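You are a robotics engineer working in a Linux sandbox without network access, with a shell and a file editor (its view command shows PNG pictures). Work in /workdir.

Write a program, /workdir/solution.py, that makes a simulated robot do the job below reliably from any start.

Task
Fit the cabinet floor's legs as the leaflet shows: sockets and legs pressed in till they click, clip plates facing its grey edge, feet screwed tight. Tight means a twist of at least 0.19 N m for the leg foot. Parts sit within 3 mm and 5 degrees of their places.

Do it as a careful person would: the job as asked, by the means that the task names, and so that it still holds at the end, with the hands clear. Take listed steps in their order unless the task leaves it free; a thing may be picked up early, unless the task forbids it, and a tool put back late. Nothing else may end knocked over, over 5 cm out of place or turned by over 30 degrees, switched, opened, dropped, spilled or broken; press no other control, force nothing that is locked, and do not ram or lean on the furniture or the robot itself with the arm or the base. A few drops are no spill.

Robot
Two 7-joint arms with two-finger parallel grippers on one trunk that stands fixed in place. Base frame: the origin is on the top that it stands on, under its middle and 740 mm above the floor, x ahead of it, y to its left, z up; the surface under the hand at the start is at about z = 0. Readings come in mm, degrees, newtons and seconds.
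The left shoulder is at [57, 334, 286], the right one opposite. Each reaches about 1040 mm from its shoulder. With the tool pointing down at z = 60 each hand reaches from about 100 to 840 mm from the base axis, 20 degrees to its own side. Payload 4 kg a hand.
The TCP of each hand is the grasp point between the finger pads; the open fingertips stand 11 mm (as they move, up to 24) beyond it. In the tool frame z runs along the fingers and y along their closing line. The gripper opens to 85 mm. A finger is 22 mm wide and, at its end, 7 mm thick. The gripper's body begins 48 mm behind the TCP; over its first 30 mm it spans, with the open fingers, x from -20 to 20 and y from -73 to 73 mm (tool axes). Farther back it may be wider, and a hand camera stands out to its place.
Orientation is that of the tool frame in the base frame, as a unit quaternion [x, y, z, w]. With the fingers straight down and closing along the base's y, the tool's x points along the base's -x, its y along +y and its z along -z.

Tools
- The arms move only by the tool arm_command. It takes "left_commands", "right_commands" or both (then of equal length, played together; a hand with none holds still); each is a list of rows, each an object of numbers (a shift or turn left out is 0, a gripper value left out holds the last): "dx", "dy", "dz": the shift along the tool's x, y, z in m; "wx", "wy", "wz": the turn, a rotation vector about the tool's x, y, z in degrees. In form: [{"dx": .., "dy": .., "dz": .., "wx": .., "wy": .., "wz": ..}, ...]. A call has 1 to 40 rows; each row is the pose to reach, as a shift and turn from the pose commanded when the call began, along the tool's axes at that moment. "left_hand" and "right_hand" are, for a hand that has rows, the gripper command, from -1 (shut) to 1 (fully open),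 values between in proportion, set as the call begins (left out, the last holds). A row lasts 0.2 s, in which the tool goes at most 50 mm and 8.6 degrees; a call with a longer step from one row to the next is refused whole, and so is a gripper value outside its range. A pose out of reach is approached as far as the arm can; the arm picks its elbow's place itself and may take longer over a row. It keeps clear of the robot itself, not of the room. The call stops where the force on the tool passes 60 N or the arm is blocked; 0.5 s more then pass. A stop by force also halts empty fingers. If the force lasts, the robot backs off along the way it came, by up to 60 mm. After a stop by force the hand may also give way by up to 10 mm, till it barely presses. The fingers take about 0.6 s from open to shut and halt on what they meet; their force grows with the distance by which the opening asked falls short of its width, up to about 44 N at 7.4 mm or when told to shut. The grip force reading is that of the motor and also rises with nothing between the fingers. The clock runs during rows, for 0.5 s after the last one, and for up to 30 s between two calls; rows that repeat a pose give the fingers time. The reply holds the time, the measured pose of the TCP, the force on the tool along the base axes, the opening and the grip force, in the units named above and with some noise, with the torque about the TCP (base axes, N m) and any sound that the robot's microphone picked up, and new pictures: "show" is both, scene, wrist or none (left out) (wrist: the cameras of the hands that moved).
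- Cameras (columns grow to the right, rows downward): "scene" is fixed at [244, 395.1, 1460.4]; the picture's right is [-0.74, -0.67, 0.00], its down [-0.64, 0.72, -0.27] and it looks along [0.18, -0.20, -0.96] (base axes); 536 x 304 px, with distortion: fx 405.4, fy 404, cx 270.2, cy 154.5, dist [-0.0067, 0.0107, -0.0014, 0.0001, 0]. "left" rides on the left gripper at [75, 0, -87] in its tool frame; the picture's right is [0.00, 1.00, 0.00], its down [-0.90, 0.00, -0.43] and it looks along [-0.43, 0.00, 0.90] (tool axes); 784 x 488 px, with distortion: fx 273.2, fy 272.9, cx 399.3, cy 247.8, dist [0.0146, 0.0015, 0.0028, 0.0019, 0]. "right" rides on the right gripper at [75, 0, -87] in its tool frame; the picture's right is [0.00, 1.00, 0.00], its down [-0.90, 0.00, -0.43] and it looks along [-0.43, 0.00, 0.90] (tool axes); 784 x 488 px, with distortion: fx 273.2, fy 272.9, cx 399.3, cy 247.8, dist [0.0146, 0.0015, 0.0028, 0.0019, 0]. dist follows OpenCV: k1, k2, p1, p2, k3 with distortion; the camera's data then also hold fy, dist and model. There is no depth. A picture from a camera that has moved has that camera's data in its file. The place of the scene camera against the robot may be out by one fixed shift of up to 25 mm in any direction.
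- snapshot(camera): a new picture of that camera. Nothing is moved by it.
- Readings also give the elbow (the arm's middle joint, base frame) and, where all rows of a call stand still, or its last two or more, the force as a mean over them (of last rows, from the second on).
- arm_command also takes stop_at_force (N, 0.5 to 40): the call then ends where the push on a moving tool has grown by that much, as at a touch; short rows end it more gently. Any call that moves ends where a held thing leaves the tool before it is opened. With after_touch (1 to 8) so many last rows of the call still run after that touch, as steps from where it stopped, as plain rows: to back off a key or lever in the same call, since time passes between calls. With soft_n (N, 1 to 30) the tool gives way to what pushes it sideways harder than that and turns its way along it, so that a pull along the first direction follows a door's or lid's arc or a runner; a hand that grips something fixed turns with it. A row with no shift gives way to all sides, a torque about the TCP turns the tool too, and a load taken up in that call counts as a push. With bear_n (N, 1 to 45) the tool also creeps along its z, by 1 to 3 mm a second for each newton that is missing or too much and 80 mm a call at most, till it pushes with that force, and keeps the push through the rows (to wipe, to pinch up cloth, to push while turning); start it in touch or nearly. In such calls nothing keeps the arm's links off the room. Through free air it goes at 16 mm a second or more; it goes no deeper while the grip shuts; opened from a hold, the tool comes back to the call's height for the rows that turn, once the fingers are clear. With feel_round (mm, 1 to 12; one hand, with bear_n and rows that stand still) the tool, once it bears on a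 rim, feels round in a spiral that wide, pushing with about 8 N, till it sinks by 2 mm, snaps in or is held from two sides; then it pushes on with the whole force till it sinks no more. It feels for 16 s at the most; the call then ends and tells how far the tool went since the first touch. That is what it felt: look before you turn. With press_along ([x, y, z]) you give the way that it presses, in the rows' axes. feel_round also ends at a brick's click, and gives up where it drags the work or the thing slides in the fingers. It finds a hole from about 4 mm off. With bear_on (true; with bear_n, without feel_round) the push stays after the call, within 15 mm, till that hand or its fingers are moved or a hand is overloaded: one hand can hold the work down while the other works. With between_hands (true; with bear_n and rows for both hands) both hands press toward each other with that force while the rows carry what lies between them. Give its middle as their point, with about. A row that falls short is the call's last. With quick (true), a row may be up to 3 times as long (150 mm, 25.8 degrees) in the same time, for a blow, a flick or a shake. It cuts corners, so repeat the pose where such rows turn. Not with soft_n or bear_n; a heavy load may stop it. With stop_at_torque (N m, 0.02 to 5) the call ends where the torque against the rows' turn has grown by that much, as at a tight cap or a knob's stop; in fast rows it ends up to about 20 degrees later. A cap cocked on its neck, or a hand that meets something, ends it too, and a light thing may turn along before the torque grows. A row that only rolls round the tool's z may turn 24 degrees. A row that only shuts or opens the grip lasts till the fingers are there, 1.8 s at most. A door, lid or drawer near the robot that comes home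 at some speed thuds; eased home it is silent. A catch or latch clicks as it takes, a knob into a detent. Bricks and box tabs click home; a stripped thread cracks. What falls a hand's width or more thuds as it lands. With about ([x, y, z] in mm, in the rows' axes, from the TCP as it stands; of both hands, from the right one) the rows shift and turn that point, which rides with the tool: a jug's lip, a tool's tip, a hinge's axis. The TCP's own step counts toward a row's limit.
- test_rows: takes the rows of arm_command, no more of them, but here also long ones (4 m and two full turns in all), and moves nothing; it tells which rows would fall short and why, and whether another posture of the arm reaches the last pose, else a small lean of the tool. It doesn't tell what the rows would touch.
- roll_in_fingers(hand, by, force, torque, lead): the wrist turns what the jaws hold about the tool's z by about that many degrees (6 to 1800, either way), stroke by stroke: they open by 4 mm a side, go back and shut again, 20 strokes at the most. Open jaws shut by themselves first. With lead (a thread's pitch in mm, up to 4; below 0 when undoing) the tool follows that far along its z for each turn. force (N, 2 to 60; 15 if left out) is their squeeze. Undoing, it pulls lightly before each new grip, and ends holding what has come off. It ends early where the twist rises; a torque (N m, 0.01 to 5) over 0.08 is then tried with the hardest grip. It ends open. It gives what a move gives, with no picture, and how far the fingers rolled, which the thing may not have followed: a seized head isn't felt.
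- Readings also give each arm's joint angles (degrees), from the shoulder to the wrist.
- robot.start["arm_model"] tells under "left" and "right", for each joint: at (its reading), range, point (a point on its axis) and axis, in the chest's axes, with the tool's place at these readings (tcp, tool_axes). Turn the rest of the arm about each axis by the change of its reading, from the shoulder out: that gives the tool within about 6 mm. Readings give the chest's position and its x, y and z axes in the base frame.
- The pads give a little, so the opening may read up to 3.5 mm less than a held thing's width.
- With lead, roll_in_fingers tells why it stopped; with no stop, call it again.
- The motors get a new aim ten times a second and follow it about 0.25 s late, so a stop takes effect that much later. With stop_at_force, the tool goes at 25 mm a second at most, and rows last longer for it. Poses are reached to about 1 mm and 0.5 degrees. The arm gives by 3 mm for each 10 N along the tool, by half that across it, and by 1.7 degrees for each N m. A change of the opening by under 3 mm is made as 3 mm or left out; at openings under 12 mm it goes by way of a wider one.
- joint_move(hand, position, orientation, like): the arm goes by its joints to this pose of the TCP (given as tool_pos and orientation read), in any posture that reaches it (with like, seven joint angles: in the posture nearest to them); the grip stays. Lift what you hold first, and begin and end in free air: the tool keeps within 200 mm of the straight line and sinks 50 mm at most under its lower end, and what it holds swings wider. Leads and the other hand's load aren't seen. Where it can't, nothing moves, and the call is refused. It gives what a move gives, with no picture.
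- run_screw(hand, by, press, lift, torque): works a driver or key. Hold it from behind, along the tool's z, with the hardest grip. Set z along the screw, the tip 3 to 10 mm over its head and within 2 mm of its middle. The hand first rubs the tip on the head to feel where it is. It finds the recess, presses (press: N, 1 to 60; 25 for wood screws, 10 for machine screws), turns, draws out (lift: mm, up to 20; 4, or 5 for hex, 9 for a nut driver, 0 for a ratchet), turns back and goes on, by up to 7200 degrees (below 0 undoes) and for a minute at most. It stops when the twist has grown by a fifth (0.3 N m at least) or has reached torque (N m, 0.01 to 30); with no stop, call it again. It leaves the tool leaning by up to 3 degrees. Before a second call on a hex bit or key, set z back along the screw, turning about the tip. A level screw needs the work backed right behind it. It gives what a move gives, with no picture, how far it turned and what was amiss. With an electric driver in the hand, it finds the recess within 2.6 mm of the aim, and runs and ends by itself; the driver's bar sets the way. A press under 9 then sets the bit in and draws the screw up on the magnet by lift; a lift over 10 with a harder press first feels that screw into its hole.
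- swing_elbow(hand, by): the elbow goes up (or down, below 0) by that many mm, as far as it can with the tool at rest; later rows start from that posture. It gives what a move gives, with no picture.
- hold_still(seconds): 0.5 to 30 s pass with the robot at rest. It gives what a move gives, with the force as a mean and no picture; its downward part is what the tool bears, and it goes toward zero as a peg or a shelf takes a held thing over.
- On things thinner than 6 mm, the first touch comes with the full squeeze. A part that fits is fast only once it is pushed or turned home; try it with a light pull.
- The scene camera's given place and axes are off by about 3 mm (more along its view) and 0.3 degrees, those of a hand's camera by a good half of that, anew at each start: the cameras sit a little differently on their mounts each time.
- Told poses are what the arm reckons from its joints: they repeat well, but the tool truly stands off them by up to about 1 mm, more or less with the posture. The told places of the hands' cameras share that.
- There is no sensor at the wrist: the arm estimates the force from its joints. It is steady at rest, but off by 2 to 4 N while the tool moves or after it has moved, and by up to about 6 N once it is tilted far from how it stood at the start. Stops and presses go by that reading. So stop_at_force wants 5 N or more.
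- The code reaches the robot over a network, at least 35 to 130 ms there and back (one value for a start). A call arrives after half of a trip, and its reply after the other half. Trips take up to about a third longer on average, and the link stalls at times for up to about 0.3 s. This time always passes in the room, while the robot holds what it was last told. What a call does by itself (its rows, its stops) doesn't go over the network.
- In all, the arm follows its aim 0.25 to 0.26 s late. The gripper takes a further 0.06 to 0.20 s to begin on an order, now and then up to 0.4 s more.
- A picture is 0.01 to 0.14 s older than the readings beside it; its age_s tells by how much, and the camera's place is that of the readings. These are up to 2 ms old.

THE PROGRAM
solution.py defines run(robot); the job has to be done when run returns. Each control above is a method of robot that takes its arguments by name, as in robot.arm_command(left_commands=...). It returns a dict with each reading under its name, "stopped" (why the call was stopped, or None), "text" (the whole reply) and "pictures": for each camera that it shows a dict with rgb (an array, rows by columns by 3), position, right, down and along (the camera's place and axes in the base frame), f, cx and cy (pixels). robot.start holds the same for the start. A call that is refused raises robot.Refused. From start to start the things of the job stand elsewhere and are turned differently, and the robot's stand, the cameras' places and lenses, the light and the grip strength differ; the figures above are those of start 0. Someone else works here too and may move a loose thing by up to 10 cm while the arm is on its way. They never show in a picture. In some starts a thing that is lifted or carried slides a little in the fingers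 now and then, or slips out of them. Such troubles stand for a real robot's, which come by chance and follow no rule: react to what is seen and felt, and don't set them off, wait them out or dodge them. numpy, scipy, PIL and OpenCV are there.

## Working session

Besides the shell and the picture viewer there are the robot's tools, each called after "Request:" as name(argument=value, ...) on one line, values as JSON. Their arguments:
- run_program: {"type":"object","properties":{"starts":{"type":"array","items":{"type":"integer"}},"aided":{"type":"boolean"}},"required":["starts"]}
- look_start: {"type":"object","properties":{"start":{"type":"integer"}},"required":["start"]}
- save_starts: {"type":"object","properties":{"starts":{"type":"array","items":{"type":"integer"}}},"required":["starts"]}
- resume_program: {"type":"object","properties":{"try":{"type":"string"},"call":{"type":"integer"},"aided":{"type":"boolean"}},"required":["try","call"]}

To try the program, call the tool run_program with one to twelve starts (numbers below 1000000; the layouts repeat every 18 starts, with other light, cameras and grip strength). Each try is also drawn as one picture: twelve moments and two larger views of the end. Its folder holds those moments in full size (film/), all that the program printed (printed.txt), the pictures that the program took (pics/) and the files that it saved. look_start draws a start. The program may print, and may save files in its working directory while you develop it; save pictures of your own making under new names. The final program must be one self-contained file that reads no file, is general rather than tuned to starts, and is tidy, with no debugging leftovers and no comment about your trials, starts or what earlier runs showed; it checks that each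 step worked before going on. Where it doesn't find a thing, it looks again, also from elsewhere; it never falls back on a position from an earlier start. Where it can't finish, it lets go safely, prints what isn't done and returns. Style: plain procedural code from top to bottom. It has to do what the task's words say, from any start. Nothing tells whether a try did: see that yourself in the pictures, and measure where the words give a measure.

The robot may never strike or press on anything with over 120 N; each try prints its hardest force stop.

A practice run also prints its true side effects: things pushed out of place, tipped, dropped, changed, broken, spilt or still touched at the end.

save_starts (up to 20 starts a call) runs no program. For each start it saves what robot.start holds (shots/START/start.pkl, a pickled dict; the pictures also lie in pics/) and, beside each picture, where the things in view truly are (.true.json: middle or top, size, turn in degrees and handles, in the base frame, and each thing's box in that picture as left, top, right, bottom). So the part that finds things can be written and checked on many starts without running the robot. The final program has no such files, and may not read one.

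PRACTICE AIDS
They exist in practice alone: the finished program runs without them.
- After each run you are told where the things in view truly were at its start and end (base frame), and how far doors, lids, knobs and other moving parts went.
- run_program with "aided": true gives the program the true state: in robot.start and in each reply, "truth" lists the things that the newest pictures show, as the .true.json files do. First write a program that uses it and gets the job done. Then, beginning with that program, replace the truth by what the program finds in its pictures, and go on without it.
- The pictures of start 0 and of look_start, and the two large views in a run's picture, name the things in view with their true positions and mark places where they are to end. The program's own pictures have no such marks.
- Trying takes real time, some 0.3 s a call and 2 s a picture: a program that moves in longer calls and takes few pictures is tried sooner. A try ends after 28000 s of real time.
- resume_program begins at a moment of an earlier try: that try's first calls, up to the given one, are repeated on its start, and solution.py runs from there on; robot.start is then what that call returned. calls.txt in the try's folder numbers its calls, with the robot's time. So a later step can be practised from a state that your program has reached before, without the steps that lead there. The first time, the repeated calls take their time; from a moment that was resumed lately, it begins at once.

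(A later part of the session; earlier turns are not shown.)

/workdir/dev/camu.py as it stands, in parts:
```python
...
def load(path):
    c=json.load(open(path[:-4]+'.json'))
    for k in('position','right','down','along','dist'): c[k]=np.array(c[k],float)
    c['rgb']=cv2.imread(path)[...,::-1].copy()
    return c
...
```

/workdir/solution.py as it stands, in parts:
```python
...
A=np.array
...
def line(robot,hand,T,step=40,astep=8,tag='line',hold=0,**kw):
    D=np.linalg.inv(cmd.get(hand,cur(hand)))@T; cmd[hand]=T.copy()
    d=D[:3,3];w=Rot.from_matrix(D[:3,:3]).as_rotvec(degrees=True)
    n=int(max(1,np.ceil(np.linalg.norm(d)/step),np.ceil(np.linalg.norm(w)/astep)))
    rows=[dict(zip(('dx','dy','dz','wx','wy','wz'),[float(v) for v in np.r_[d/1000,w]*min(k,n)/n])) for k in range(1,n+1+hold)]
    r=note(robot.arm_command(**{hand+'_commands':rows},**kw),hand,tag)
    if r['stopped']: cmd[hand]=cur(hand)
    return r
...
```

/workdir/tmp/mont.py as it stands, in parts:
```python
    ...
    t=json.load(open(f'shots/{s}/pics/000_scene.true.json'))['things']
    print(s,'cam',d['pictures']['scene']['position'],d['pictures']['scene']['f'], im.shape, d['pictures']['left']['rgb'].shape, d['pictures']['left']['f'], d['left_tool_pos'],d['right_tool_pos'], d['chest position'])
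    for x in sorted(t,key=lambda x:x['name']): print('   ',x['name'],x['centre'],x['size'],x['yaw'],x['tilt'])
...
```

View /workdir/tmp/a.png

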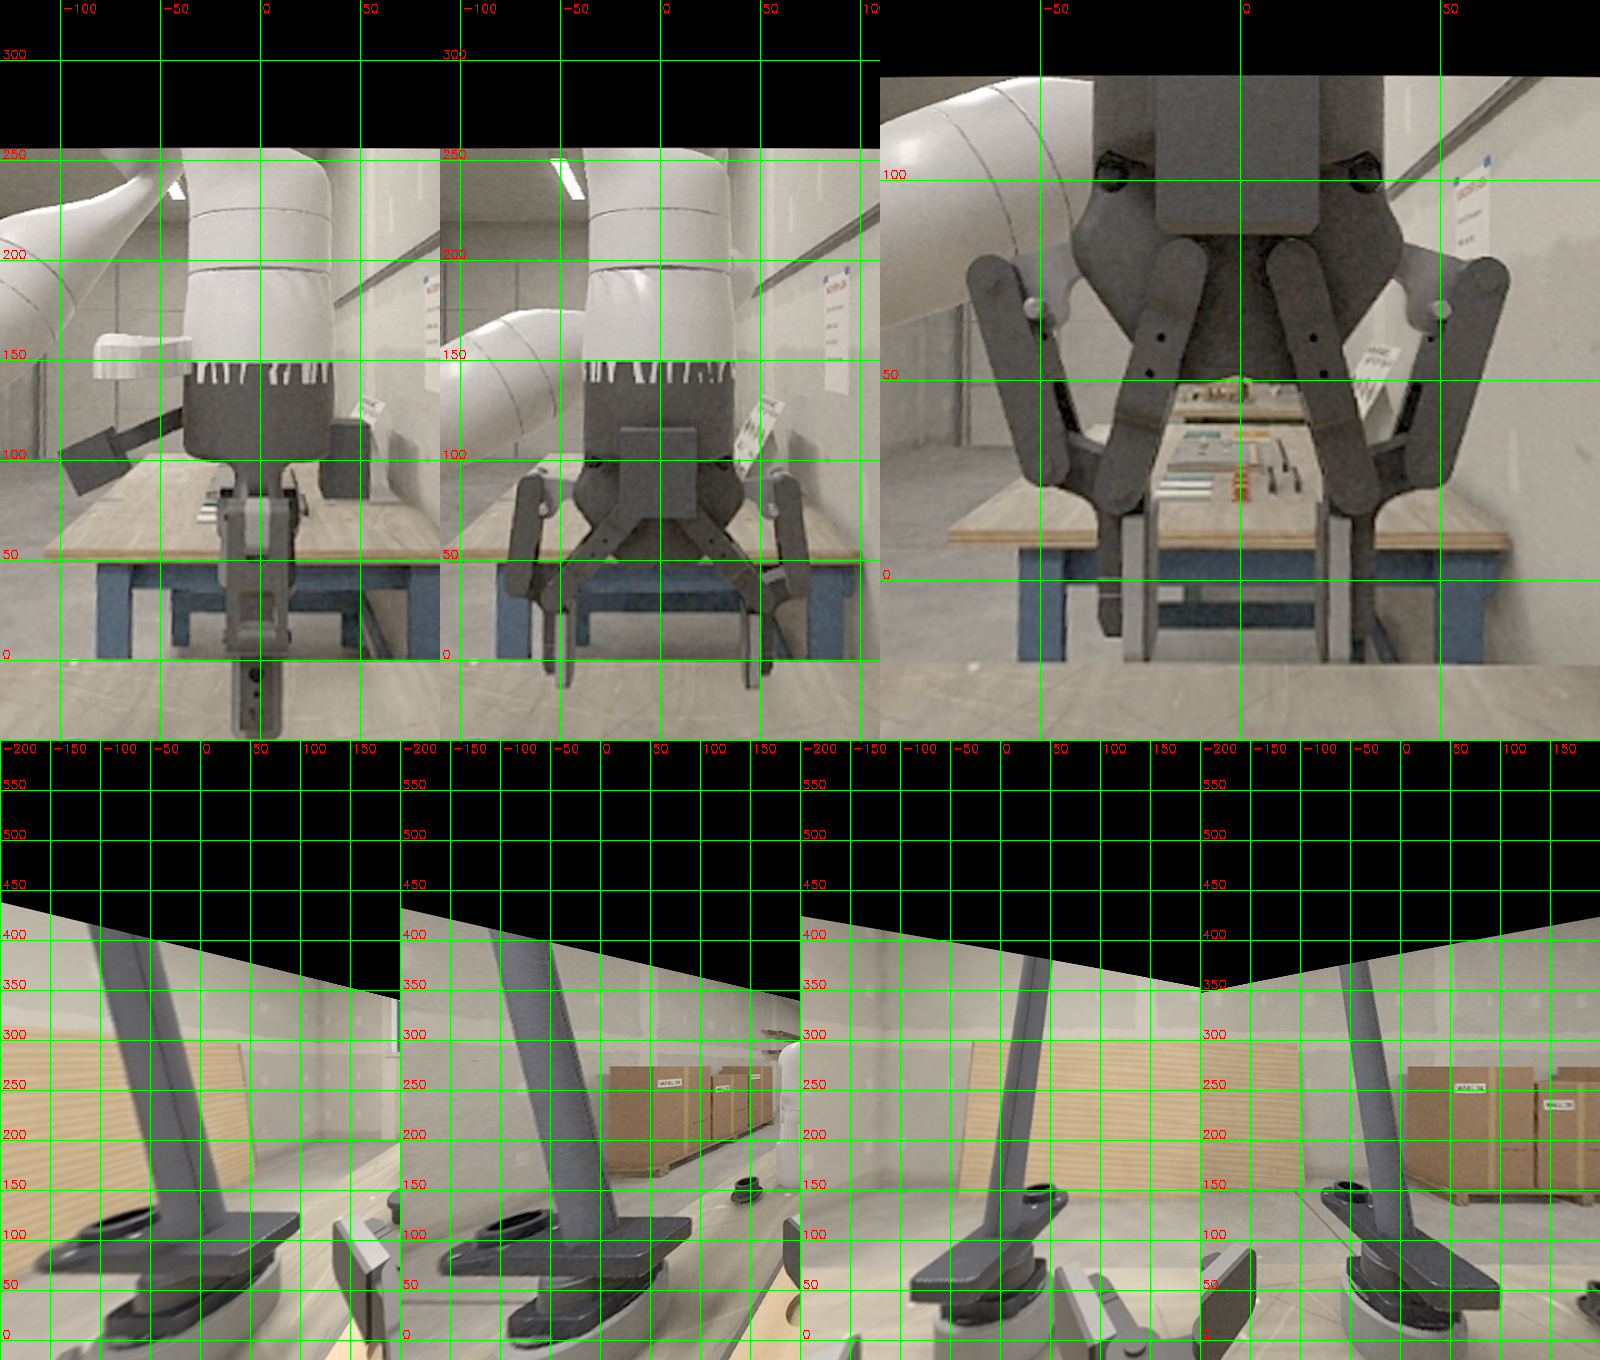

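```bash
cd /workdir; mkdir -p src; cat > src/a_head.py <<'E'
"""Fit the cabinet floor's sockets, legs, toe kick clips and feet, in the leaflet's order.

Lengths are in mm, angles in degrees; a pose is a 4 x 4 matrix in the base frame.
A part's own frame has its origin in the middle of its lower face and z along its axis, as it
stands when fitted; a clip's x points to its plate. The board's x points to its grey edge.
"""
import cv2
import numpy as np
from scipy.optimize import least_squares
from scipy.spatial.transform import Rotation

HANDS = ("left", "right")
UP = np.array([0.0, 0.0, 1.0])

# The parts as stacks of cylinders: radius, lower end, upper end.
SHAPES = {
    "socket": [(17.2, 0.0, 9.0), (28.0, 9.0, 13.0), (21.2, 13.0, 36.5)],
    "leg": [(16.0, 0.0, 58.0), (14.0, 58.0, 84.5)],
    "clip": [(21.0, 0.0, 18.0)],
    "foot": [(20.0, 0.0, 33.0), (27.0, 33.0, 41.0)],
}
BOARD_TOP = 20.0
BOARD_X, BOARD_Y = (-108.0, 120.0), (-185.0, 185.0)
HOLES = np.array([[65.0, -135.0], [65.0, 135.0], [-65.0, -135.0], [-65.0, 135.0]])
LEAFLET_WIDTH, LEAFLET_RISE, LEAFLET_RUN, LEAFLET_DEPTH = 420.0, 265.0, 135.0, 193.0

# The robot as spheres: x, y, z, radius.
HAND_BODY = np.array([
    [0, -20, -72, 24], [0, 20, -72, 24], [0, 0, -112, 40], [0, 0, -145, 40], [0, 0, -185, 40],
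    [0, 0, -225, 41], [0, 0, -265, 44], [83, -9, -99, 21], [83, 9, -99, 21], [55, 0, -117, 16],
    [-41, 0, -94, 22], [-41, 0, -110, 22], [62, -27, -152, 22], [62, 27, -152, 22],
    [66, 0, -152, 22]], float)
MAST = np.array([[0, 0, 15, 58], [0, 0, 55, 52], [42, 0, 92, 30], [-60, 0, 95, 40], [-110, 0, 100, 40]]
                + [[-10 - 0.23 * s, 0, 105 + s, 30] for s in range(0, 900, 30)], float)
E
cat > src/b_geom.py <<'E'


# ---------------------------------------------------------------- poses

def turn(axis, angle):
    """Poses turned about axis 0, 1 or 2; the angle may be an array."""
    a = np.radians(angle)
    pose = np.tile(np.eye(4), np.shape(a) + (1, 1))
    i, j = (axis + 1) % 3, (axis + 2) % 3
    pose[..., i, i] = pose[..., j, j] = np.cos(a)
    pose[..., j, i] = np.sin(a)
    pose[..., i, j] = -np.sin(a)
    return pose


def shift(x=0.0, y=0.0, z=0.0):
    pose = np.eye(4)
    pose[:3, 3] = x, y, z
    return pose


def carry(pose, points):
    """Points of a frame, given in the frame outside it; poses may be stacked."""
    return np.asarray(points, float) @ np.swapaxes(pose[..., :3, :3], -1, -2) + (
        pose[..., :3, 3] if np.ndim(points) == 1 else pose[..., None, :3, 3])


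def wrap(angle):
    return (angle + 180.0) % 360.0 - 180.0


def heading(vector):
    return np.degrees(np.arctan2(vector[..., 1], vector[..., 0]))


def length(vectors):
    return np.linalg.norm(vectors, axis=-1)


# ---------------------------------------------------------------- the arms' kinematics

def arm_geometry(start, hand):
    """The arm stretched straight up: its links, the senses of its joints and their ranges."""
    model = start["arm_model"][hand]
    pose, points, axes = shift(*start["chest position"]), [], []
    for angle, point, axis in zip(model["at"], model["point"], model["axis"]):
        points.append(carry(pose, point))
        axes.append(pose[:3, :3] @ axis)
        back = np.eye(4)
        back[:3, :3] = Rotation.from_rotvec(-angle * np.array(axis) / length(axis), degrees=True).as_matrix()
        pose = pose @ shift(*point) @ back @ shift(*-np.array(point))
    points = np.array(points + [carry(pose, model["tcp"])])
    return {"points": points, "sense": np.sign(np.sum(axes, axis=1)), "range": np.array(model["range"], float)}


def arm_frames(arm, joints):
    """For rows of joint angles: the tool's poses and the places of the seven joints."""
    joints = np.atleast_2d(joints) * arm["sense"]
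    pose, places = np.tile(shift(*arm["points"][0]), (len(joints), 1, 1)), []
    for i, link in enumerate(np.diff(arm["points"], axis=0)):
        places.append(pose[:, :3, 3])
        pose = pose @ turn(1 if i % 2 else 2, joints[:, i]) @ shift(*link)
    return pose @ turn(2, 180.0), np.stack(places, axis=1)


def arm_joints(arm, poses, swivel, flip):
    """Joint angles for tool poses, given the third joint and the wrist's side; NaN out of reach."""
    p = arm["points"]
    upper, fore, hand = p[3, 2] - p[1, 2], p[5, 2] - p[3, 2], p[7, 2] - p[5, 2]
    inner, outer = p[2, 1] - p[0, 1], p[6, 1] - p[2, 1]
    d = poses[:, :3, 3] - hand * poses[:, :3, 2] - [p[0, 0], p[0, 1], p[1, 2]]
    a3 = np.radians(swivel) + np.zeros(len(poses))
    s3, c3 = np.sin(a3), np.cos(a3)
    rest = (d ** 2).sum(1) - upper ** 2 - fore ** 2 - inner ** 2 - outer ** 2 - 2 * inner * outer * c3
    with np.errstate(invalid="ignore"):
        a4 = np.arctan2(inner * s3, upper) + np.arccos(rest / (2 * fore * np.hypot(upper, inner * s3)))
        out = fore * np.sin(a4)
        wx, wy, wz = out * c3 - outer * s3, out * s3 + outer * c3 + inner, upper + fore * np.cos(a4)
        a2 = np.arccos(d[:, 2] / np.hypot(wx, wz)) - np.arctan2(wx, wz)
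    a1 = np.arctan2(d[:, 1], d[:, 0]) - np.arctan2(wy, wx * np.cos(a2) + wz * np.sin(a2))
    a = np.degrees([a1, a2, a3, a4])
    forearm = turn(2, a[0]) @ turn(1, a[1]) @ turn(2, a[2]) @ turn(1, a[3])
    m = np.swapaxes(forearm, 1, 2) @ poses @ turn(2, 180.0)
    wrist = np.degrees([np.arctan2(flip * m[:, 1, 2], flip * m[:, 0, 2]), flip * np.arccos(np.clip(m[:, 2, 2], -1, 1)),
                        np.arctan2(flip * m[:, 2, 1], -flip * m[:, 2, 0])])
    return wrap(np.vstack([a, wrist]).T * arm["sense"])


def joint_room(arm, joints):
    """How far the nearest joint is from the end of its range (negative out of reach)."""
    room = np.minimum(joints - arm["range"][:, 0], arm["range"][:, 1] - joints).min(-1)
    return np.nan_to_num(room, nan=-1.0)
E
cat > tmp/t1.py <<'E'
exec(open('src/a_head.py').read()+open('src/b_geom.py').read())
import pickle
np.set_printoptions(precision=2,suppress=True,linewidth=150)
st=pickle.load(open('shots/1/start.pkl','rb'))
L=pickle.load(open('runs/008_start1/e5.pkl','rb'))
for h in HANDS:
    arm=arm_geometry(st,h); print(arm['sense'])
    for r in L:
        q=np.array(r[h+'_joint angles']); T,pl=arm_frames(arm,q)
        R=Rotation.from_quat(r[h+'_orientation']).as_matrix()
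        q2=arm_joints(arm,T,q[2]*arm['sense'][2],np.sign(q[5]))
        print(q,T[0,:3,3]-r[h+'_tool_pos'],Rotation.from_matrix(R.T@T[0,:3,:3]).magnitude()*57.3,np.abs(q2-q).max())
E
python3 tmp/t1.py
```

```text
[-1.  1.  1.  1.  1.  1.  1.]
[ -49.5   39.6 -105.   115.8   38.7   79.3  111.8] [-0.01 -0.09  0.17] 0.10635331767603377 0.04734450767760734
[ -34.4   63.3 -122.9  116.    50.5  103.7  175.6] [ 0.1  -0.08  0.04] 0.0726741874678505 0.041540767081471586
[ -34.4   63.2 -122.8  116.    50.5  103.7  175.5] [0.29 0.22 0.19] 0.10909475873103623 0.04155664487370814
[ -48.5   41.5 -106.4  115.8   40.1   81.1  109.5] [0.16 0.16 0.16] 0.0564494598981134 0.048908175220162775
[ -48.5   41.6 -106.5  115.8   40.1   81.1  109.5] [ 0.14 -0.27  0.36] 0.11405135455052162 0.048825297284679436
[-33.9  78.6 -56.6 104.5 -10.3  81.1 125.4] [-0.23  0.01  0.25] 0.19444240116612516 0.02902906865915611
[-34.   78.6 -56.6 104.5 -10.2  81.1 125.4] [ 0.11  0.29 -0.28] 0.04696600388091281 0.028909448834269824
[ 1.  1. -1.  1. -1.  1. -1.]
[ -9.3  34.5 -17.9 138.8 -94.1  79.6 173. ] [-0.38 -0.04  0.22] 0.25504547421581614 0.0909221115599621
[ -9.3  34.5 -17.9 138.8 -94.2  79.6 173. ] [ 0.24 -0.14  0.08] 0.062324395358609654 0.09105524781259078
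[  43.    52.2   20.8  133.9 -120.   106.3  175.6] [0.08 0.27 0.02] 0.11102105484079018 0.09576965399133996
[  42.9   52.1   20.8  134.  -120.   106.2  175.6] [ 0.34 -0.11 -0.16] 0.13766408102288769 0.09593496059678586
[  0.4  20.   21.3 134.8 -75.2 104.6 156.7] [ 0.33 -0.08  0.16] 0.09679304798729997 0.07492130515157669
[ 64.5  -5.4  33.2 112.3   3.2  72.3 147.6] [-0.12  0.53  0.03] 0.1626052901034411 0.012492929275135012
[137.7 -75.  128.2 113.8 -10.4  77.7 131.7] [ 0.21 -0.06 -0.08] 0.08281213942772421 209.35459825656773
```

```bash
cd /workdir; cat > src/c_room.py <<'E'


# ---------------------------------------------------------------- room to move

def finger_tip(gap):
    """How far the fingertips stand beyond the TCP at this opening."""
    return np.sqrt(57.5 ** 2 - (gap / 2 - 5.7) ** 2) - 33.0


def hand_spheres(gap):
    """The hand in the tool's frame."""
    side, tip = gap / 2, finger_tip(gap)
    finger = [(7.3, 3.7, 3.7, 3.7), (0, 3.7, 3.7, 3.7), (4.5, 7.2, 13, 7.2), (4.5, 7.2, 24, 7.2), (5, 8, 35, 8),
              (7, 18, 47, 8), (7, 27, 52, 7), (12, 7, 46, 8)]
    spheres = [(x, side + y, tip - back, r) for x, y, back, r in finger]
    for share in (0.3, 0.6, 0.95):
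        spheres.append((5, side + 27 + share * (36 - side), tip - 52 - share * (46 - 0.25 * (85 - gap) + tip - 11), 9))
        spheres.append((12, side + 7 + share * (6 - side), tip - 46 - share * (tip + 31), 8))
    mirrors = [(x, y, 1, 1) for x in (-1, 1) for y in (-1, 1)]
    return np.vstack([(np.array(spheres)[:, None] * mirrors).reshape(-1, 4), HAND_BODY])


def arm_spheres(places):
    """Upper arm and forearm, from the shoulder to the wrist, for rows of joint places."""
    share = np.linspace(0, 1, 7)[None, :, None]
    upper = places[:, 1:2] + share * (places[:, 3:4] - places[:, 1:2])
    fore = places[:, 3:4] + share[:, 1:] * (places[:, 5:6] - places[:, 3:4])
    radii = np.array([64, 60, 52, 50, 52, 60, 64, 58, 50, 46, 46, 50, 54.0])
    return np.concatenate([upper, fore], axis=1), radii


def column_spheres(arm):
    return np.array([[*arm["points"][0, :2], z, 52.0 + z / 40] for z in range(15, 260, 30)])


def robot_spheres(cell, hand):
    """An arm with its column and its hand, as it stands."""
    arm = cell["arms"][hand]
    tool, places = arm_frames(arm, joints_now(cell, hand))
    centres, radii = arm_spheres(places)
    own = hand_spheres(cell["now"][hand + "_finger_gap"])
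    return np.vstack([column_spheres(arm), np.c_[centres[0], radii], np.c_[carry(tool[0], own[:, :3]), own[:, 3]]])


def cylinders(kind):
    """A part's bulk: x, y, radius, lower and upper end of each cylinder."""
    plate = [(33.0, y, 6.0, 0.0, 18.0) for y in (-15.0, 0.0, 15.0)] if kind == "clip" else []
    return np.array([(0.0, 0.0) + piece for piece in SHAPES[kind]] + plate)


def part_spheres(kind):
    """A part in its own frame, as rings of small spheres round its cylinders' ends and middles."""
    rings = [(x + (r - 4) * np.cos(a), y + (r - 4) * np.sin(a), z, 4.0) for x, y, r, low, high in cylinders(kind)
             for z in np.unique(np.clip(np.linspace(low + 4, high - 4, 1 + int((high - low) / 14)), 4, None))
             for a in (np.arange(8) * np.pi / 4 if r > 6 else [0.0])]
    return np.array(rings)


def outside(*excess):
    """Distance from a box or a cylinder, given how far a point is beyond each of its sides."""
    excess = np.array(excess)
    return np.sqrt((np.maximum(excess, 0) ** 2).sum(0)) + np.minimum(excess.max(0), 0)


def part_distance(part, points):
    p = carry(np.linalg.inv(part["pose"]), points)
    return np.min([outside(np.hypot(p[..., 0] - x, p[..., 1] - y) - r, np.maximum(low - p[..., 2], p[..., 2] - high))
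                   for x, y, r, low, high in cylinders(part["kind"])], axis=0)


def board_distance(cell, points):
    p = carry(np.linalg.inv(cell["board"]), points)
    return outside(np.maximum(BOARD_X[0] - p[..., 0], p[..., 0] - BOARD_X[1]), np.abs(p[..., 1]) - BOARD_Y[1],
                   p[..., 2] - BOARD_TOP)


def leaflet_distance(cell, points):
    """The leaflet stands as a wedge; its frame lies in the middle of its lower edge, x to the front."""
    p = carry(np.linalg.inv(cell["leaflet"]), points)
    face = (p[..., 0] * LEAFLET_RISE + p[..., 2] * LEAFLET_RUN) / np.hypot(LEAFLET_RISE, LEAFLET_RUN)
    section = np.max([face, p[..., 2] - LEAFLET_RISE, -LEAFLET_DEPTH - p[..., 0]], axis=0)
    return outside(section, np.abs(p[..., 1]) - LEAFLET_WIDTH / 2)


def wall_distance(cell, points):
    """Behind the board, only what the leaflet and the robot itself take up is known to be free."""
    to_board = np.linalg.inv(cell["board"])
    taken = [carry(to_board, arm["points"][0])[0] - 100 for arm in cell["arms"].values()]
    taken.append(carry(to_board @ cell["leaflet"], [-LEAFLET_DEPTH - 20, 0, 0])[0])
    return carry(to_board, points)[..., 0] - min(taken)


def sphere_distance(spheres, points):
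    squares = (points ** 2).sum(-1)[..., None] - 2 * points @ spheres[:, :3].T + (spheres[:, :3] ** 2).sum(-1)
    return (np.sqrt(np.maximum(squares, 0)) - spheres[:, 3]).min(-1)


def clearance(cell, hand, joints, spheres, skip=(), floor=0.0):
    """For rows of joint angles, the least room round the arm and the spheres that ride with its tool.

    What is known less well counts as nearer, the level faces of the top and the board as farther.
    """
    arm = cell["arms"][hand]
    tool, places = arm_frames(arm, joints)
    links, link_radii = arm_spheres(places)
    riding, radii = carry(tool, spheres[:, :3]), spheres[:, 3]
    points, sizes = np.concatenate([links[:, 2:], riding], axis=1), np.r_[link_radii[2:], radii]
    fixed = np.vstack([MAST, robot_spheres(cell, HANDS[hand == "left"])])
    room = np.minimum(sphere_distance(fixed, points) - 10, points[..., 2] - floor + 5)
    if cell["leaflet"] is not None:
        room = np.min([room, leaflet_distance(cell, points) - 8, wall_distance(cell, points),
                       board_distance(cell, points) + 5], axis=0)
    low = points[..., 2] - sizes < 190
    for part in cell["parts"]:
        if not any(part is other for other in skip):
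            near = low & (length(points[..., :2] - part["pose"][:2, 3]) < sizes + 150)
            room[near] = np.minimum(room[near], part_distance(part, points[near]))
    own = np.minimum(sphere_distance(column_spheres(arm), riding),
                     (length(riding[:, :, None] - links[:, None, :5]) - link_radii[:5]).min(-1)) - 10
    return np.minimum((room - sizes).min(1), (own - radii).min(1))
E
cat > src/d_move.py <<'E'


# ---------------------------------------------------------------- moving

def send(cell, control, **arguments):
    """Call the robot, and keep its readings and what it heard."""
    reply = getattr(cell["robot"], control)(**arguments)
    cell["now"].update(reply)
    if reply.get("heard"):
        cell["heard"] += " " + str(reply["heard"])
    return reply


def joints_now(cell, hand):
    return np.array(cell["now"][hand + "_joint angles"], float)


def tool_now(cell, hand):
    pose = shift(*cell["now"][hand + "_tool_pos"])
    pose[:3, :3] = Rotation.from_quat(cell["now"][hand + "_orientation"]).as_matrix()
    return pose


def rows_for(change, step, rest):
    """Rows that make this change of pose in steps of that many mm, then rest."""
    way = np.r_[change[:3, 3] / 1000, Rotation.from_matrix(change[:3, :3]).as_rotvec(degrees=True)]
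    count = int(np.clip(np.ceil(max(1000 * length(way[:3]) / step, length(way[3:]) / 8)), 1, 40 - rest))
    return [dict(zip(("dx", "dy", "dz", "wx", "wy", "wz"), (way * min(k / count, 1)).tolist()))
            for k in range(1, count + rest + 1)]


def go_straight(cell, hand, goal, step=30.0, rest=0, **options):
    """Move the tool along a line; tells whether it got there without a stop."""
    rows = rows_for(np.linalg.inv(cell["aim"][hand]) @ goal, step, rest)
    reply = send(cell, "arm_command", **{hand + "_commands": rows}, **options)
    gave_way = reply["stopped"] or "bear_n" in options
    cell["aim"][hand] = tool_now(cell, hand) if gave_way else goal
    return not reply["stopped"]


def go_exactly(cell, hand, goal, step=30.0):
    """Move the tool along a line in free air, and trim it by its readings."""
    arrived = go_straight(cell, hand, goal, step, rest=1)
    for _ in range(2):
        miss = np.linalg.inv(tool_now(cell, hand)) @ goal
        if not arrived or length(miss[:3, 3]) < 0.35:
            break
        arrived = go_straight(cell, hand, cell["aim"][hand] @ shift(*miss[:3, 3]), rest=1)
    return arrived


def set_gap(cell, hand, gap):
    value = float(np.clip(gap / 42.6 - 1, -1, 1))
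    send(cell, "arm_command", **{hand + "_commands": [{}], hand + "_hand": value})
    return cell["now"][hand + "_finger_gap"]


def load_spheres(cell, hand):
    """The hand as it is now, with what it holds."""
    spheres, part = hand_spheres(cell["now"][hand + "_finger_gap"]), cell["held"][hand]
    if part is None:
        return spheres
    own = part_spheres(part["kind"])
    return np.vstack([spheres, np.c_[carry(part["in_hand"], own[:, :3]), own[:, 3]]])


def travel_cost(start, ends):
    return length((ends - start) * [1.5, 1.5, 1.0, 1.0, 0.6, 0.6, 0.3])


def find_way(cell, hand, goal):
    """Corners of a free way in joint space from where the arm stands to the goal, or None."""
    arm, start, spheres = cell["arms"][hand], joints_now(cell, hand), load_spheres(cell, hand)
    ends = np.array([start, goal])
    end_room = clearance(cell, hand, ends, spheres, floor=50.0)

    def free(a, b):
        steps = np.linspace(a, b, 3 + int(travel_cost(a, b) / 3))
        allowed = (end_room - 3 + 0.5 * np.maximum(travel_cost(ends, steps[:, None]) - 6, 0)).min(1)
        return (clearance(cell, hand, steps, spheres, floor=50.0) >= np.minimum(allowed, 25.0)).all()

    if free(start, goal):
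        return [start, goal]
    random = np.random.default_rng(0)
    vias = start + random.uniform(0, 1, (900, 1)) * (goal - start)
    vias += random.normal(0, 1, vias.shape) * [25, 25, 15, 25, 30, 30, 40] * random.uniform(0.2, 1.6, (900, 1))
    vias = vias[joint_room(arm, vias) > 5]
    vias = vias[clearance(cell, hand, vias, spheres, floor=50.0) > 35]
    near_start, near_goal = [], []
    for via in vias[np.argsort(travel_cost(start, vias) + travel_cost(goal, vias))][:250]:
        onward, back = free(start, via), free(via, goal)
        if onward and back:
            return [start, via, goal]
        near_start += [via] * int(onward)
        near_goal += [via] * int(back)
    for a in near_start[:12]:
        for b in near_goal[:12]:
            if free(a, b):
                return [start, a, b, goal]
    return None


def hops(arm, a, b):
    """Split a line in joint space so that the tool keeps near the chord of each piece."""
    tips = arm_frames(arm, np.linspace(a, b, 9))[0][:, :3, 3]
    if length(tips - np.linspace(tips[0], tips[-1], 9)).max() < 90 and tips[:, 2].min() > tips[[0, -1], 2].min() - 25:
        return [b]
    return hops(arm, a, (a + b) / 2) + hops(arm, (a + b) / 2, b)


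def go_to(cell, hand, goal):
    """Take the arm to these joint angles by a free way; tells whether it got there."""
    arm, way = cell["arms"][hand], find_way(cell, hand, goal)
    if way is None:
        return False
    for joints in [hop for a, b in zip(way, way[1:]) for hop in hops(arm, a, b)]:
        pose = arm_frames(arm, joints)[0][0]
        try:
            reply = send(cell, "joint_move", hand=hand, position=pose[:3, 3].tolist(), like=joints.tolist(),
                         orientation=Rotation.from_matrix(pose[:3, :3]).as_quat().tolist())
        except cell["robot"].Refused:
            return False
        cell["aim"][hand] = tool_now(cell, hand) if reply["stopped"] else pose
        if reply["stopped"] or length(tool_now(cell, hand)[:3, 3] - pose[:3, 3]) > 10:
            return False
    return True


def postures(cell, hand, poses, swivels=(0, -30, 30)):
    """All postures for stacks of tool poses, each stack being passed along a line.

    Gives the stacks' numbers, the joint angles at their poses and how awkward each posture is.
    """
    arm, found = cell["arms"][hand], []
    for swivel in swivels:
        for flip in (1, -1):
            joints = arm_joints(arm, poses.reshape(-1, 4, 4), swivel, flip).reshape(poses.shape[:2] + (7,))
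            room = joint_room(arm, joints).min(1)
            steady = np.abs(joints - joints[:, :1]).max((1, 2)) < 55
            good = np.flatnonzero((room > 5) & steady & (joints[..., 3].min(1) > 20))
            straight_wrist = np.maximum(25 - np.abs(joints[good, :, 5]).min(1), 0)
            found.append((good, joints[good], abs(swivel) + 3 * np.maximum(20 - room[good], 0) + 4 * straight_wrist))
    return [np.concatenate(column) for column in zip(*found)]


def park(cell, hand):
    """Fold an arm away, high over its own side."""
    arm, now = cell["arms"][hand], joints_now(cell, hand)
    outward = 1 if hand == "left" else -1
    for bearing in (50, 25, 0):
        rest = np.array([outward * bearing, -5, 0, 95, 0, 90, 0]) * arm["sense"]
        rest[6] = np.clip(now[6], -150, 150)
        if np.abs(rest - now).max() < 3:
            return True
        if clearance(cell, hand, rest, load_spheres(cell, hand))[0] > 20 and go_to(cell, hand, rest):
            return True
    return False
E
cat > dev/e6.py <<'E'

def dbg(cell,hand,tag=''):
    r=cell['now']
    extra=[l for l in r['text'].split('\n') if not l.startswith(('left_','right_','chest','time','left joints','right joints'))]
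    print(tag,r['time'],r[hand+'_tool_pos'],'F',r[hand+'_ft_force'],'T',r[hand+'_wrist_torque'],'gap',r[hand+'_finger_gap'],r['stopped'] or '',extra or '')
def tr(cell,near,cam='scene'):
    r=cell['robot'].snapshot(camera=cam)
    for t in r['truth']:
        if np.hypot(t['centre'][0]-near[0],t['centre'][1]-near[1])<40: print('   ',list(t.values()))
def down(p,yaw=0,tilt=0): return shift(*p)@turn(2,yaw)@turn(1,180+tilt)
def reach(cell,hand,poses,skip=()):
    poses=np.array(poses)
    idx,J,c=postures(cell,hand,poses)
    sp=load_spheres(cell,hand)
    room=np.min([clearance(cell,hand,J[:,k],sp,skip) for k in range(J.shape[1])],axis=0)
    c=c+0.3*travel_cost(joints_now(cell,hand),J[:,0])+5*np.maximum(20-room,0)+1000*(room<2)
    k=np.argmin(c); t=cell['now']['time']; q0=joints_now(cell,hand)
    ok=go_to(cell,hand,J[k,0])
    print('reach',ok,idx[k],'room %.0f'%room[k],'dq',np.round(J[k,0]-q0),'err',np.abs(joints_now(cell,hand)-J[k,0]).max().round(1),'dt %.1f'%(cell['now']['time']-t))
    return poses[idx[k]]
def mkcell(robot):
    st=robot.start
    return st
def setup(robot,st0):
    st=robot.start
    cell={'robot':robot,'now':dict(st),'heard':'','arms':{h:arm_geometry(st0,h) for h in HANDS},'held':{h:None for h in HANDS},'parts':[]}
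    cell['aim']={h:tool_now(cell,h) for h in HANDS}
    cell['board']=shift(263,150,0)@turn(2,180); cell['leaflet']=shift(507,66,0)@turn(2,178)
    return cell
E
cat > dev/e6b.py <<'E'
def run(robot):
    cell=setup(robot,robot.start); H=[328,15]; A=np.array
    ys=range(0,360,15)
    park(cell,'right')
    P=reach(cell,'left',[[down([428,123,z],y) for z in (120,37.5)] for y in ys])
    go_exactly(cell,'left',P[1]); print(joints_now(cell,'left')); set_gap(cell,'left',0); go_straight(cell,'left',P[0])
    P=reach(cell,'left',[[down(H+[z],y) for z in (120,64,48)] for y in ys])
    go_exactly(cell,'left',P[1]); dbg(cell,'left');print(joints_now(cell,'left'))
    go_straight(cell,'left',shift(0,0,-6)@P[2],1.5,stop_at_force=8); dbg(cell,'left','insert')
    go_straight(cell,'left',cell['aim']['left'],rest=3,bear_n=45); dbg(cell,'left','bear')
    go_straight(cell,'left',cell['aim']['left'],rest=2); dbg(cell,'left','after')
    set_gap(cell,'left',60); dbg(cell,'left','open')
    go_straight(cell,'left',P[0]); dbg(cell,'left','up')
    park(cell,'left')
    L=A([237,-238,16.]); a=A([np.cos(np.radians(17)),np.sin(np.radians(17)),0])
    G=down(L+a*5+[0,0,12],17,45); set_gap(cell,'right',50)
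    P=reach(cell,'right',[[shift(0,0,80)@G,G]])
    go_exactly(cell,'right',P[1]); set_gap(cell,'right',0); go_straight(cell,'right',P[0])
    Lf=shift(*(L-a*42))@turn(2,17)@turn(1,90)
    ih=np.linalg.inv(G)@Lf
    P=reach(cell,'right',[[shift(*H,z)@turn(2,y)@np.linalg.inv(ih) for z in (110,52,22)] for y in ys])
    go_exactly(cell,'right',P[1]); dbg(cell,'right'); tr(cell,H,'right')
    go_straight(cell,'right',shift(0,0,-6)@P[2],1.5,stop_at_force=8); dbg(cell,'right','insert'); tr(cell,H,'right')
    set_gap(cell,'right',50); go_straight(cell,'right',shift(0,0,20)@cell['aim']['right']@shift(0,0,-70));tr(cell,H,'right')
    set_gap(cell,'right',0)
    P=reach(cell,'right',[[down(H+[z],y) for z in (190,138)] for y in ys]);tr(cell,H,'right')
    go_exactly(cell,'right',P[1])
    for z in range(135,110,-2):
        go_straight(cell,'right',shift(0,0,z-138)@P[1],rest=2); dbg(cell,'right',z)
        if cell['now']['right_ft_force'][2]>48: break
    go_straight(cell,'right',P[0]);tr(cell,H,'right'); set_gap(cell,'right',70)
    park(cell,'right')
    C=A([352,455,0.])+7.5*A([np.cos(np.radians(72)),np.sin(np.radians(72)),0])
    P=reach(cell,'left',[[down(C+[0,0,z],y) for z in (110,26)] for y in (72,252)]); tr(cell,C,'left')
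    go_exactly(cell,'left',P[1]); set_gap(cell,'left',0); dbg(cell,'left'); tr(cell,C,'left'); go_straight(cell,'left',P[0])
    P=reach(cell,'left',[[down(H+[z],y) for z in (190,140,70)] for y in ys]);tr(cell,H,'left')
    go_exactly(cell,'left',P[1]);tr(cell,H,'left')
    for z in range(130,55,-6):
        go_straight(cell,'left',shift(0,0,z-140)@P[1],3,rest=2); dbg(cell,'left',z)
        if cell['now']['left_ft_force'][2]>15: break
    tr(cell,H,'left')
    go_straight(cell,'left',tool_now(cell,'left'))
    set_gap(cell,'left',60); go_straight(cell,'left',P[0]);tr(cell,H,'left')
    park(cell,'left')
    F=A([423,-269,0.])
    P=reach(cell,'right',[[down(F+[0,0,z],y) for z in (120,45)] for y in ys]); tr(cell,F,'right')
    go_exactly(cell,'right',P[1]); set_gap(cell,'right',0); dbg(cell,'right'); tr(cell,F,'right'); go_straight(cell,'right',P[0])
    P=reach(cell,'right',[[down(H+[z],y) for z in (210,160,125)] for y in ys]);tr(cell,H,'right')
    go_exactly(cell,'right',P[1]);tr(cell,H,'right')
    reach(cell,'left',[[down([328,170,120],90,70)]]); tr(cell,H,'left')
    go_straight(cell,'right',P[2],1.5,stop_at_force=8); dbg(cell,'right','insert'); tr(cell,H,'left')
E
cat src/a_head.py src/b_geom.py src/c_room.py src/d_move.py dev/e6.py dev/e6b.py > solution.py
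```

```text
(no output)
```

Request:
run_program(starts=[1], aided=true)

```text
start 1: the program ran to its end; ended at 163 s after 108 calls; force stops 0; side effects: legs foot2 is still touched; picture: runs/009_start1/film.png
truly, at the start (base frame, mm): toe kick clip middle [352.0, 455.0, 9.0], turned -18.0 degrees; toe kick clip middle [280.0, 541.0, 9.0], turned -144.0 degrees; leg socket middle [173.0, 425.0, 18.0], turned -14.0 degrees; cabinet leg middle [283.0, -122.0, 16.0], turned -82.0 degrees; leg foot middle [160.0, -321.0, 21.0], turned -59.0 degrees; leg socket middle [160.0, 532.0, 18.0], turned 30.0 degrees; cabinet leg middle [451.0, 16.0, 16.0], turned -96.0 degrees; leg foot middle [109.0, -160.0, 21.0], turned -123.0 degrees; leg socket middle [428.0, 123.0, 18.0], turned 137.0 degrees; cabinet leg middle [343.0, -328.0, 16.0], turned 108.0 degrees; leg foot middle [423.0, -269.0, 21.0], turned 161.0 degrees; leg socket middle [-12.0, 241.0, 18.0], turned 29.0 degrees; cabinet leg middle [237.0, -238.0, 16.0], turned 17.0 degrees; leg foot middle [345.0, -152.0, 21.0], turned -32.0 degrees; leaflet middle [603.0, 63.0, 133.0], turned -92.0 degrees; cabinet floor middle [257.0, 150.0, 10.0], turned -90.0 degrees
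truly, at the end (base frame, mm): toe kick clip middle [321.0, 13.0, 56.0], turned -76.0 degrees; toe kick clip middle [280.0, 541.0, 9.0], turned -144.0 degrees; leg socket middle [173.0, 425.0, 18.0], turned -14.0 degrees; cabinet leg middle [310.0, -117.0, 16.0], turned 2.0 degrees; leg foot middle [160.0, -321.0, 21.0], turned -59.0 degrees; leg socket middle [160.0, 532.0, 18.0], turned 30.0 degrees; cabinet leg middle [451.0, 16.0, 16.0], turned -96.0 degrees; leg foot middle [109.0, -160.0, 21.0], turned -123.0 degrees; leg socket middle [328.0, 15.0, 29.0], turned 122.0 degrees; leg foot middle [327.0, 16.0, 100.0], turned -154.0 degrees; leg socket middle [-12.0, 241.0, 18.0], turned 29.0 degrees; cabinet leg middle [135.0, -101.0, 16.0], turned 175.0 degrees; leg foot middle [346.0, -152.0, 21.0], turned -32.0 degrees; cabinet floor middle [257.0, 150.0, 10.0], turned -90.0 degrees; leaflet middle [603.0, 63.0, 133.0], turned -92.0 degrees
28.1, 15.1, 100.0] F [0.8, -1.9, -0.3] T [0.23, -0.16, -0.01] gap 42.0  
94 117.5 [328.1, 14.8, 93.7] F [0.1, -0.5, -0.5] T [0.07, -0.14, 0.04] gap 42.0  
88 118.8 [328.2, 14.9, 87.7] F [1.0, -1.3, -0.6] T [0.18, 0.07, 0.09] gap 42.0  
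82 120.2 [328.1, 14.9, 82.1] F [0.5, -0.2, -1.0] T [0.06, -0.1, 0.07] gap 42.0  
76 121.5 [328.1, 15.3, 76.1] F [-0.5, -1.0, -0.8] T [0.18, -0.24, 0.16] gap 42.0  
70 122.9 [328.2, 15.1, 73.0] F [-0.8, 0.6, 5.0] T [0.1, -0.13, 0.15] gap 42.0  
64 124.2 [328.2, 15.1, 72.9] F [-3.0, 3.5, 18.2] T [0.21, -0.04, 0.16] gap 42.0  
    ['toe kick clip', [321.0, 13.0, 56.0], [42.0, 57.0, 18.0], -76.0, 0, [47.0, 65.0]]
    ['leg socket', [328.0, 15.0, 29.0], [56.0, 56.0, 36.0], 122.0, 0, [11.0, 47.0]]
    ['toe kick clip', [321.0, 13.0, 56.0], [42.0, 57.0, 18.0], -76.0, 0, [47.0, 65.0]]
    ['leg socket', [328.0, 15.0, 29.0], [56.0, 56.0, 36.0], 122.0, 0, [11.0, 47.0]]
reach True 22 room 34 dq [ 53.  29.  -5.  22.  -0. -50.   0.] err 0.5 dt 3.3
    ['leg foot', [423.0, -269.0, 21.0], [54.0, 54.0, 41.0], 161.0, 0, [0.0, 41.0]]
 139.5 [422.6, -269.0, 45.4] F [0.0, -0.9, 1.5] T [0.22, -0.05, 0.03] gap 52.8  
    ['leg foot', [423.0, -268.0, 21.0], [54.0, 54.0, 41.0], 161.0, 0, [0.0, 41.0]]
reach True 1 room 89 dq [ 43.  -1.   0. -20.   0.  21.   3.] err 1.2 dt 2.7
    ['toe kick clip', [321.0, 13.0, 56.0], [42.0, 57.0, 18.0], -76.0, 0, [47.0, 65.0]]
    ['leg socket', [328.0, 15.0, 29.0], [56.0, 56.0, 36.0], 122.0, 0, [11.0, 47.0]]
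    ['leg foot', [327.0, 16.0, 186.0], [54.0, 54.0, 41.0], -154.0, 0, [165.0, 207.0]]
    ['toe kick clip', [321.0, 13.0, 56.0], [42.0, 57.0, 18.0], -76.0, 0, [47.0, 65.0]]
    ['leg socket', [328.0, 15.0, 29.0], [56.0, 56.0, 36.0], 122.0, 0, [11.0, 47.0]]
    ['leg foot', [327.0, 16.0, 135.0], [54.0, 54.0, 41.0], -154.0, 0, [114.0, 155.0]]
reach True 0 room 77 dq [  22.   58.   -2.   39.  114. -157. -109.] err 1.3 dt 11.2
    ['toe kick clip', [321.0, 13.0, 56.0], [42.0, 57.0, 18.0], -76.0, 0, [47.0, 65.0]]
    ['leg socket', [328.0, 15.0, 29.0], [56.0, 56.0, 36.0], 122.0, 0, [11.0, 47.0]]
    ['leg foot', [328.0, 16.0, 135.0], [54.0, 54.0, 41.0], -154.0, 0, [114.0, 156.0]]
insert 163.2 [327.9, 15.2, 124.8] F [0.1, -0.5, 1.5] T [0.12, 0.02, 0.01] gap 52.8  
    ['toe kick clip', [321.0, 13.0, 56.0], [42.0, 57.0, 18.0], -76.0, 0, [47.0, 65.0]]
    ['leg socket', [328.0, 15.0, 29.0], [56.0, 56.0, 36.0], 122.0, 0, [11.0, 47.0]]
    ['leg foot', [327.0, 16.0, 100.0], [54.0, 54.0, 41.0], -154.0, 0, [80.0, 121.0]]
```

```bash
cd /workdir; cut -c1-220 runs/009_start1/printed.txt | head -n -14
```

```text
reach True 0 room 31 dq [ 36.  14.  37.  18.  -9. -35.   2.] err 2.5 dt 2.5
[ 27.4  38.4  -2.7 110.6   3.3  31.3 147.8]
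reach True 23 room 10 dq [22. -1.  2.  2. -2. -1. -4.] err 3.0 dt 1.6
 15.3 [327.8, 15.1, 63.9] F [0.4, -0.9, -1.2] T [0.08, -0.03, 0.0] gap 40.8  
[ 47.1  34.5  -3.3 111.3   3.3  34.5 142.2]
insert 18.6 [328.7, 14.8, 49.4] F [0.6, -1.3, 0.0] T [0.16, -0.19, -0.02] gap 40.8 stopped in row 14 (left hand): the force on the tool changed by as much as was asked; the commanded pose now lies on the row's line, as f
bear 20.0 [329.1, 14.7, 47.4] F [-5.9, 7.0, 42.6] T [0.26, -0.18, 0.01] gap 40.8  ['heard: snap']
after 21.1 [329.1, 14.7, 47.4] F [-5.9, 7.0, 42.6] T [0.26, -0.18, 0.0] gap 40.8  
open 22.7 [329.4, 15.1, 47.3] F [0.7, -1.0, -1.0] T [0.08, -0.05, -0.07] gap 59.5  
up 23.9 [326.2, 15.6, 101.2] F [-0.7, -1.1, -0.5] T [0.07, -0.31, -0.06] gap 59.5  
reach True 0 room 12 dq [ 58.  50. -24.  16.  11. -16.  13.] err 1.4 dt 4.0
reach False 9 room 31 dq [  22.   -7.   31.  -10.  -56.   -5. -197.] err 197.0 dt 0.0
 44.2 [316.8, -35.2, 102.0] F [-1.8, 0.1, 2.0] T [0.01, -0.34, 0.02] gap 31.9  ['right hand out of reach, approached as far as the arm can: row 1 (row 1: joint 6, 7 at its end (1 is at the shoulder); short by 19.0 mm and
    ['leg socket', [328.0, 15.0, 29.0], [56.0, 56.0, 36.0], 122.0, 0, [11.0, 47.0]]
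insert 52.8 [262.2, -160.7, 76.1] F [-1.4, 2.2, 2.5] T [-0.27, -0.14, 0.11] gap 31.9  
    ['leg socket', [328.0, 15.0, 29.0], [56.0, 56.0, 36.0], 122.0, 0, [11.0, 47.0]]
    ['leg socket', [328.0, 15.0, 29.0], [56.0, 56.0, 36.0], 122.0, 0, [11.0, 47.0]]
reach True 1 room 99 dq [ 72. -81. 136. -19. -58. -56. -32.] err 2.5 dt 7.5
    ['leg socket', [328.0, 15.0, 29.0], [56.0, 56.0, 36.0], 122.0, 0, [11.0, 47.0]]
135 67.1 [327.9, 15.1, 134.9] F [-0.4, -0.1, 1.8] T [0.06, -0.1, -0.03] gap 0.0  
133 68.2 [327.8, 15.2, 133.2] F [-0.2, -0.7, 3.0] T [0.2, -0.03, 0.08] gap 0.0  
131 69.4 [328.0, 15.1, 131.1] F [-0.5, -0.3, 3.3] T [0.07, -0.2, 0.1] gap 0.0  
129 70.5 [328.0, 15.0, 129.1] F [-0.1, -0.4, 3.2] T [0.09, 0.04, 0.15] gap 0.0  
127 71.7 [328.0, 15.0, 127.1] F [-0.3, 0.0, 3.0] T [0.01, 0.04, 0.08] gap 0.0  
125 72.8 [327.8, 15.2, 125.2] F [-1.3, 0.2, 3.0] T [0.0, -0.21, 0.02] gap 0.0  
123 74.0 [327.9, 15.0, 123.1] F [-0.9, 0.0, 2.9] T [0.15, -0.24, 0.0] gap 0.0  
121 75.2 [327.9, 15.2, 121.4] F [0.2, 0.8, 2.4] T [-0.03, 0.0, 0.06] gap 0.0  
119 76.3 [327.9, 15.0, 119.0] F [-0.3, 0.2, 3.0] T [0.03, -0.17, -0.04] gap 0.0  
117 77.5 [327.8, 15.0, 117.2] F [-0.7, 0.3, 2.3] T [0.07, -0.09, 0.01] gap 0.0  
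115 78.6 [328.0, 15.1, 115.2] F [-1.2, 0.3, 3.0] T [0.03, -0.18, -0.01] gap 0.0  
113 79.8 [328.0, 15.1, 113.0] F [-1.1, 0.6, 3.4] T [0.06, -0.22, 0.0] gap 0.0  
111 80.9 [328.0, 15.1, 111.0] F [-0.5, 0.2, 3.3] T [-0.01, -0.11, 0.11] gap 0.0  
    ['leg socket', [328.0, 15.0, 29.0], [56.0, 56.0, 36.0], 122.0, 0, [11.0, 47.0]]
reach True 0 room 12 dq [  0.  29. -32.  30.  20. -54. -30.] err 0.9 dt 3.5
    ['toe kick clip', [352.0, 455.0, 9.0], [42.0, 57.0, 18.0], -18.0, 0, [0.0, 18.0]]
 97.9 [354.7, 461.8, 26.0] F [-0.4, -1.2, -1.0] T [0.17, -0.27, 0.01] gap 42.0  
    ['toe kick clip', [352.0, 455.0, 9.0], [42.0, 57.0, 18.0], -19.0, 0, [0.0, 18.0]]
reach True 1 room 33 dq [ 97.  -2.  30. -22. -20.  19.   4.] err 0.2 dt 5.1
    ['toe kick clip', [321.0, 13.0, 173.0], [42.0, 57.0, 18.0], -76.0, 0, [164.0, 182.0]]
    ['leg socket', [328.0, 15.0, 29.0], [56.0, 56.0, 36.0], 122.0, 0, [11.0, 47.0]]
    ['toe kick clip', [321.0, 13.0, 123.0], [42.0, 57.0, 18.0], -76.0, 0, [114.0, 132.0]]
    ['leg socket', [328.0, 15.0, 29.0], [56.0, 56.0, 36.0], 122.0, 0, [11.0, 47.0]]
130 109.2 [327.9, 15.2, 130.0] F [0.9, -1.2, -1.0] T [0.13, -0.09, 0.03] gap 42.0  
124 110.7 [327.9, 15.0, 124.0] F [0.7, -1.3, 0.1] T [0.15, -0.18, -0.02] gap 42.0  
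118 112.1 [327.9, 14.8, 118.2] F [0.0, -1.1, 0.7] T [0.13, -0.24, 0.02] gap 42.0  
112 113.4 [328.0, 15.1, 112.1] F [0.7, -2.1, -1.0] T [0.23, -0.15, 0.12] gap 42.0  
106 114.8 [328.1, 15.0, 105.9] F [0.6, -0.6, -0.6] T [-0.01, -0.19, 0.07] gap 42.0  
100 116.1 [328.1, 15.1, 100.0] F [0.8, -1.9, -0.3] T [0.23, -0.16, -0.01] gap 42.0  
94 117.5 [328.1, 14.8, 93.7] F [0.1, -0.5, -0.5] T [0.07, -0.14, 0.04] gap 42.0  
88 118.8 [328.2, 14.9, 87.7] F [1.0, -1.3, -0.6] T [0.18, 0.07, 0.09] gap 42.0  
82 120.2 [328.1, 14.9, 82.1] F [0.5, -0.2, -1.0] T [0.06, -0.1, 0.07] gap 42.0  
76 121.5 [328.1, 15.3, 76.1] F [-0.5, -1.0, -0.8] T [0.18, -0.24, 0.16] gap 42.0  
70 122.9 [328.2, 15.1, 73.0] F [-0.8, 0.6, 5.0] T [0.1, -0.13, 0.15] gap 42.0  
64 124.2 [328.2, 15.1, 72.9] F [-3.0, 3.5, 18.2] T [0.21, -0.04, 0.16] gap 42.0  
    ['toe kick clip', [321.0, 13.0, 56.0], [42.0, 57.0, 18.0], -76.0, 0, [47.0, 65.0]]
    ['leg socket', [328.0, 15.0, 29.0], [56.0, 56.0, 36.0], 122.0, 0, [11.0, 47.0]]
    ['toe kick clip', [321.0, 13.0, 56.0], [42.0, 57.0, 18.0], -76.0, 0, [47.0, 65.0]]
    ['leg socket', [328.0, 15.0, 29.0], [56.0, 56.0, 36.0], 122.0, 0, [11.0, 47.0]]
reach True 22 room 34 dq [ 53.  29.  -5.  22.  -0. -50.   0.] err 0.5 dt 3.3
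    ['leg foot', [423.0, -269.0, 21.0], [54.0, 54.0, 41.0], 161.0, 0, [0.0, 41.0]]
 139.5 [422.6, -269.0, 45.4] F [0.0, -0.9, 1.5] T [0.22, -0.05, 0.03] gap 52.8  
    ['leg foot', [423.0, -268.0, 21.0], [54.0, 54.0, 41.0], 161.0, 0, [0.0, 41.0]]
reach True 1 room 89 dq [ 43.  -1.   0. -20.   0.  21.   3.] err 1.2 dt 2.7
```

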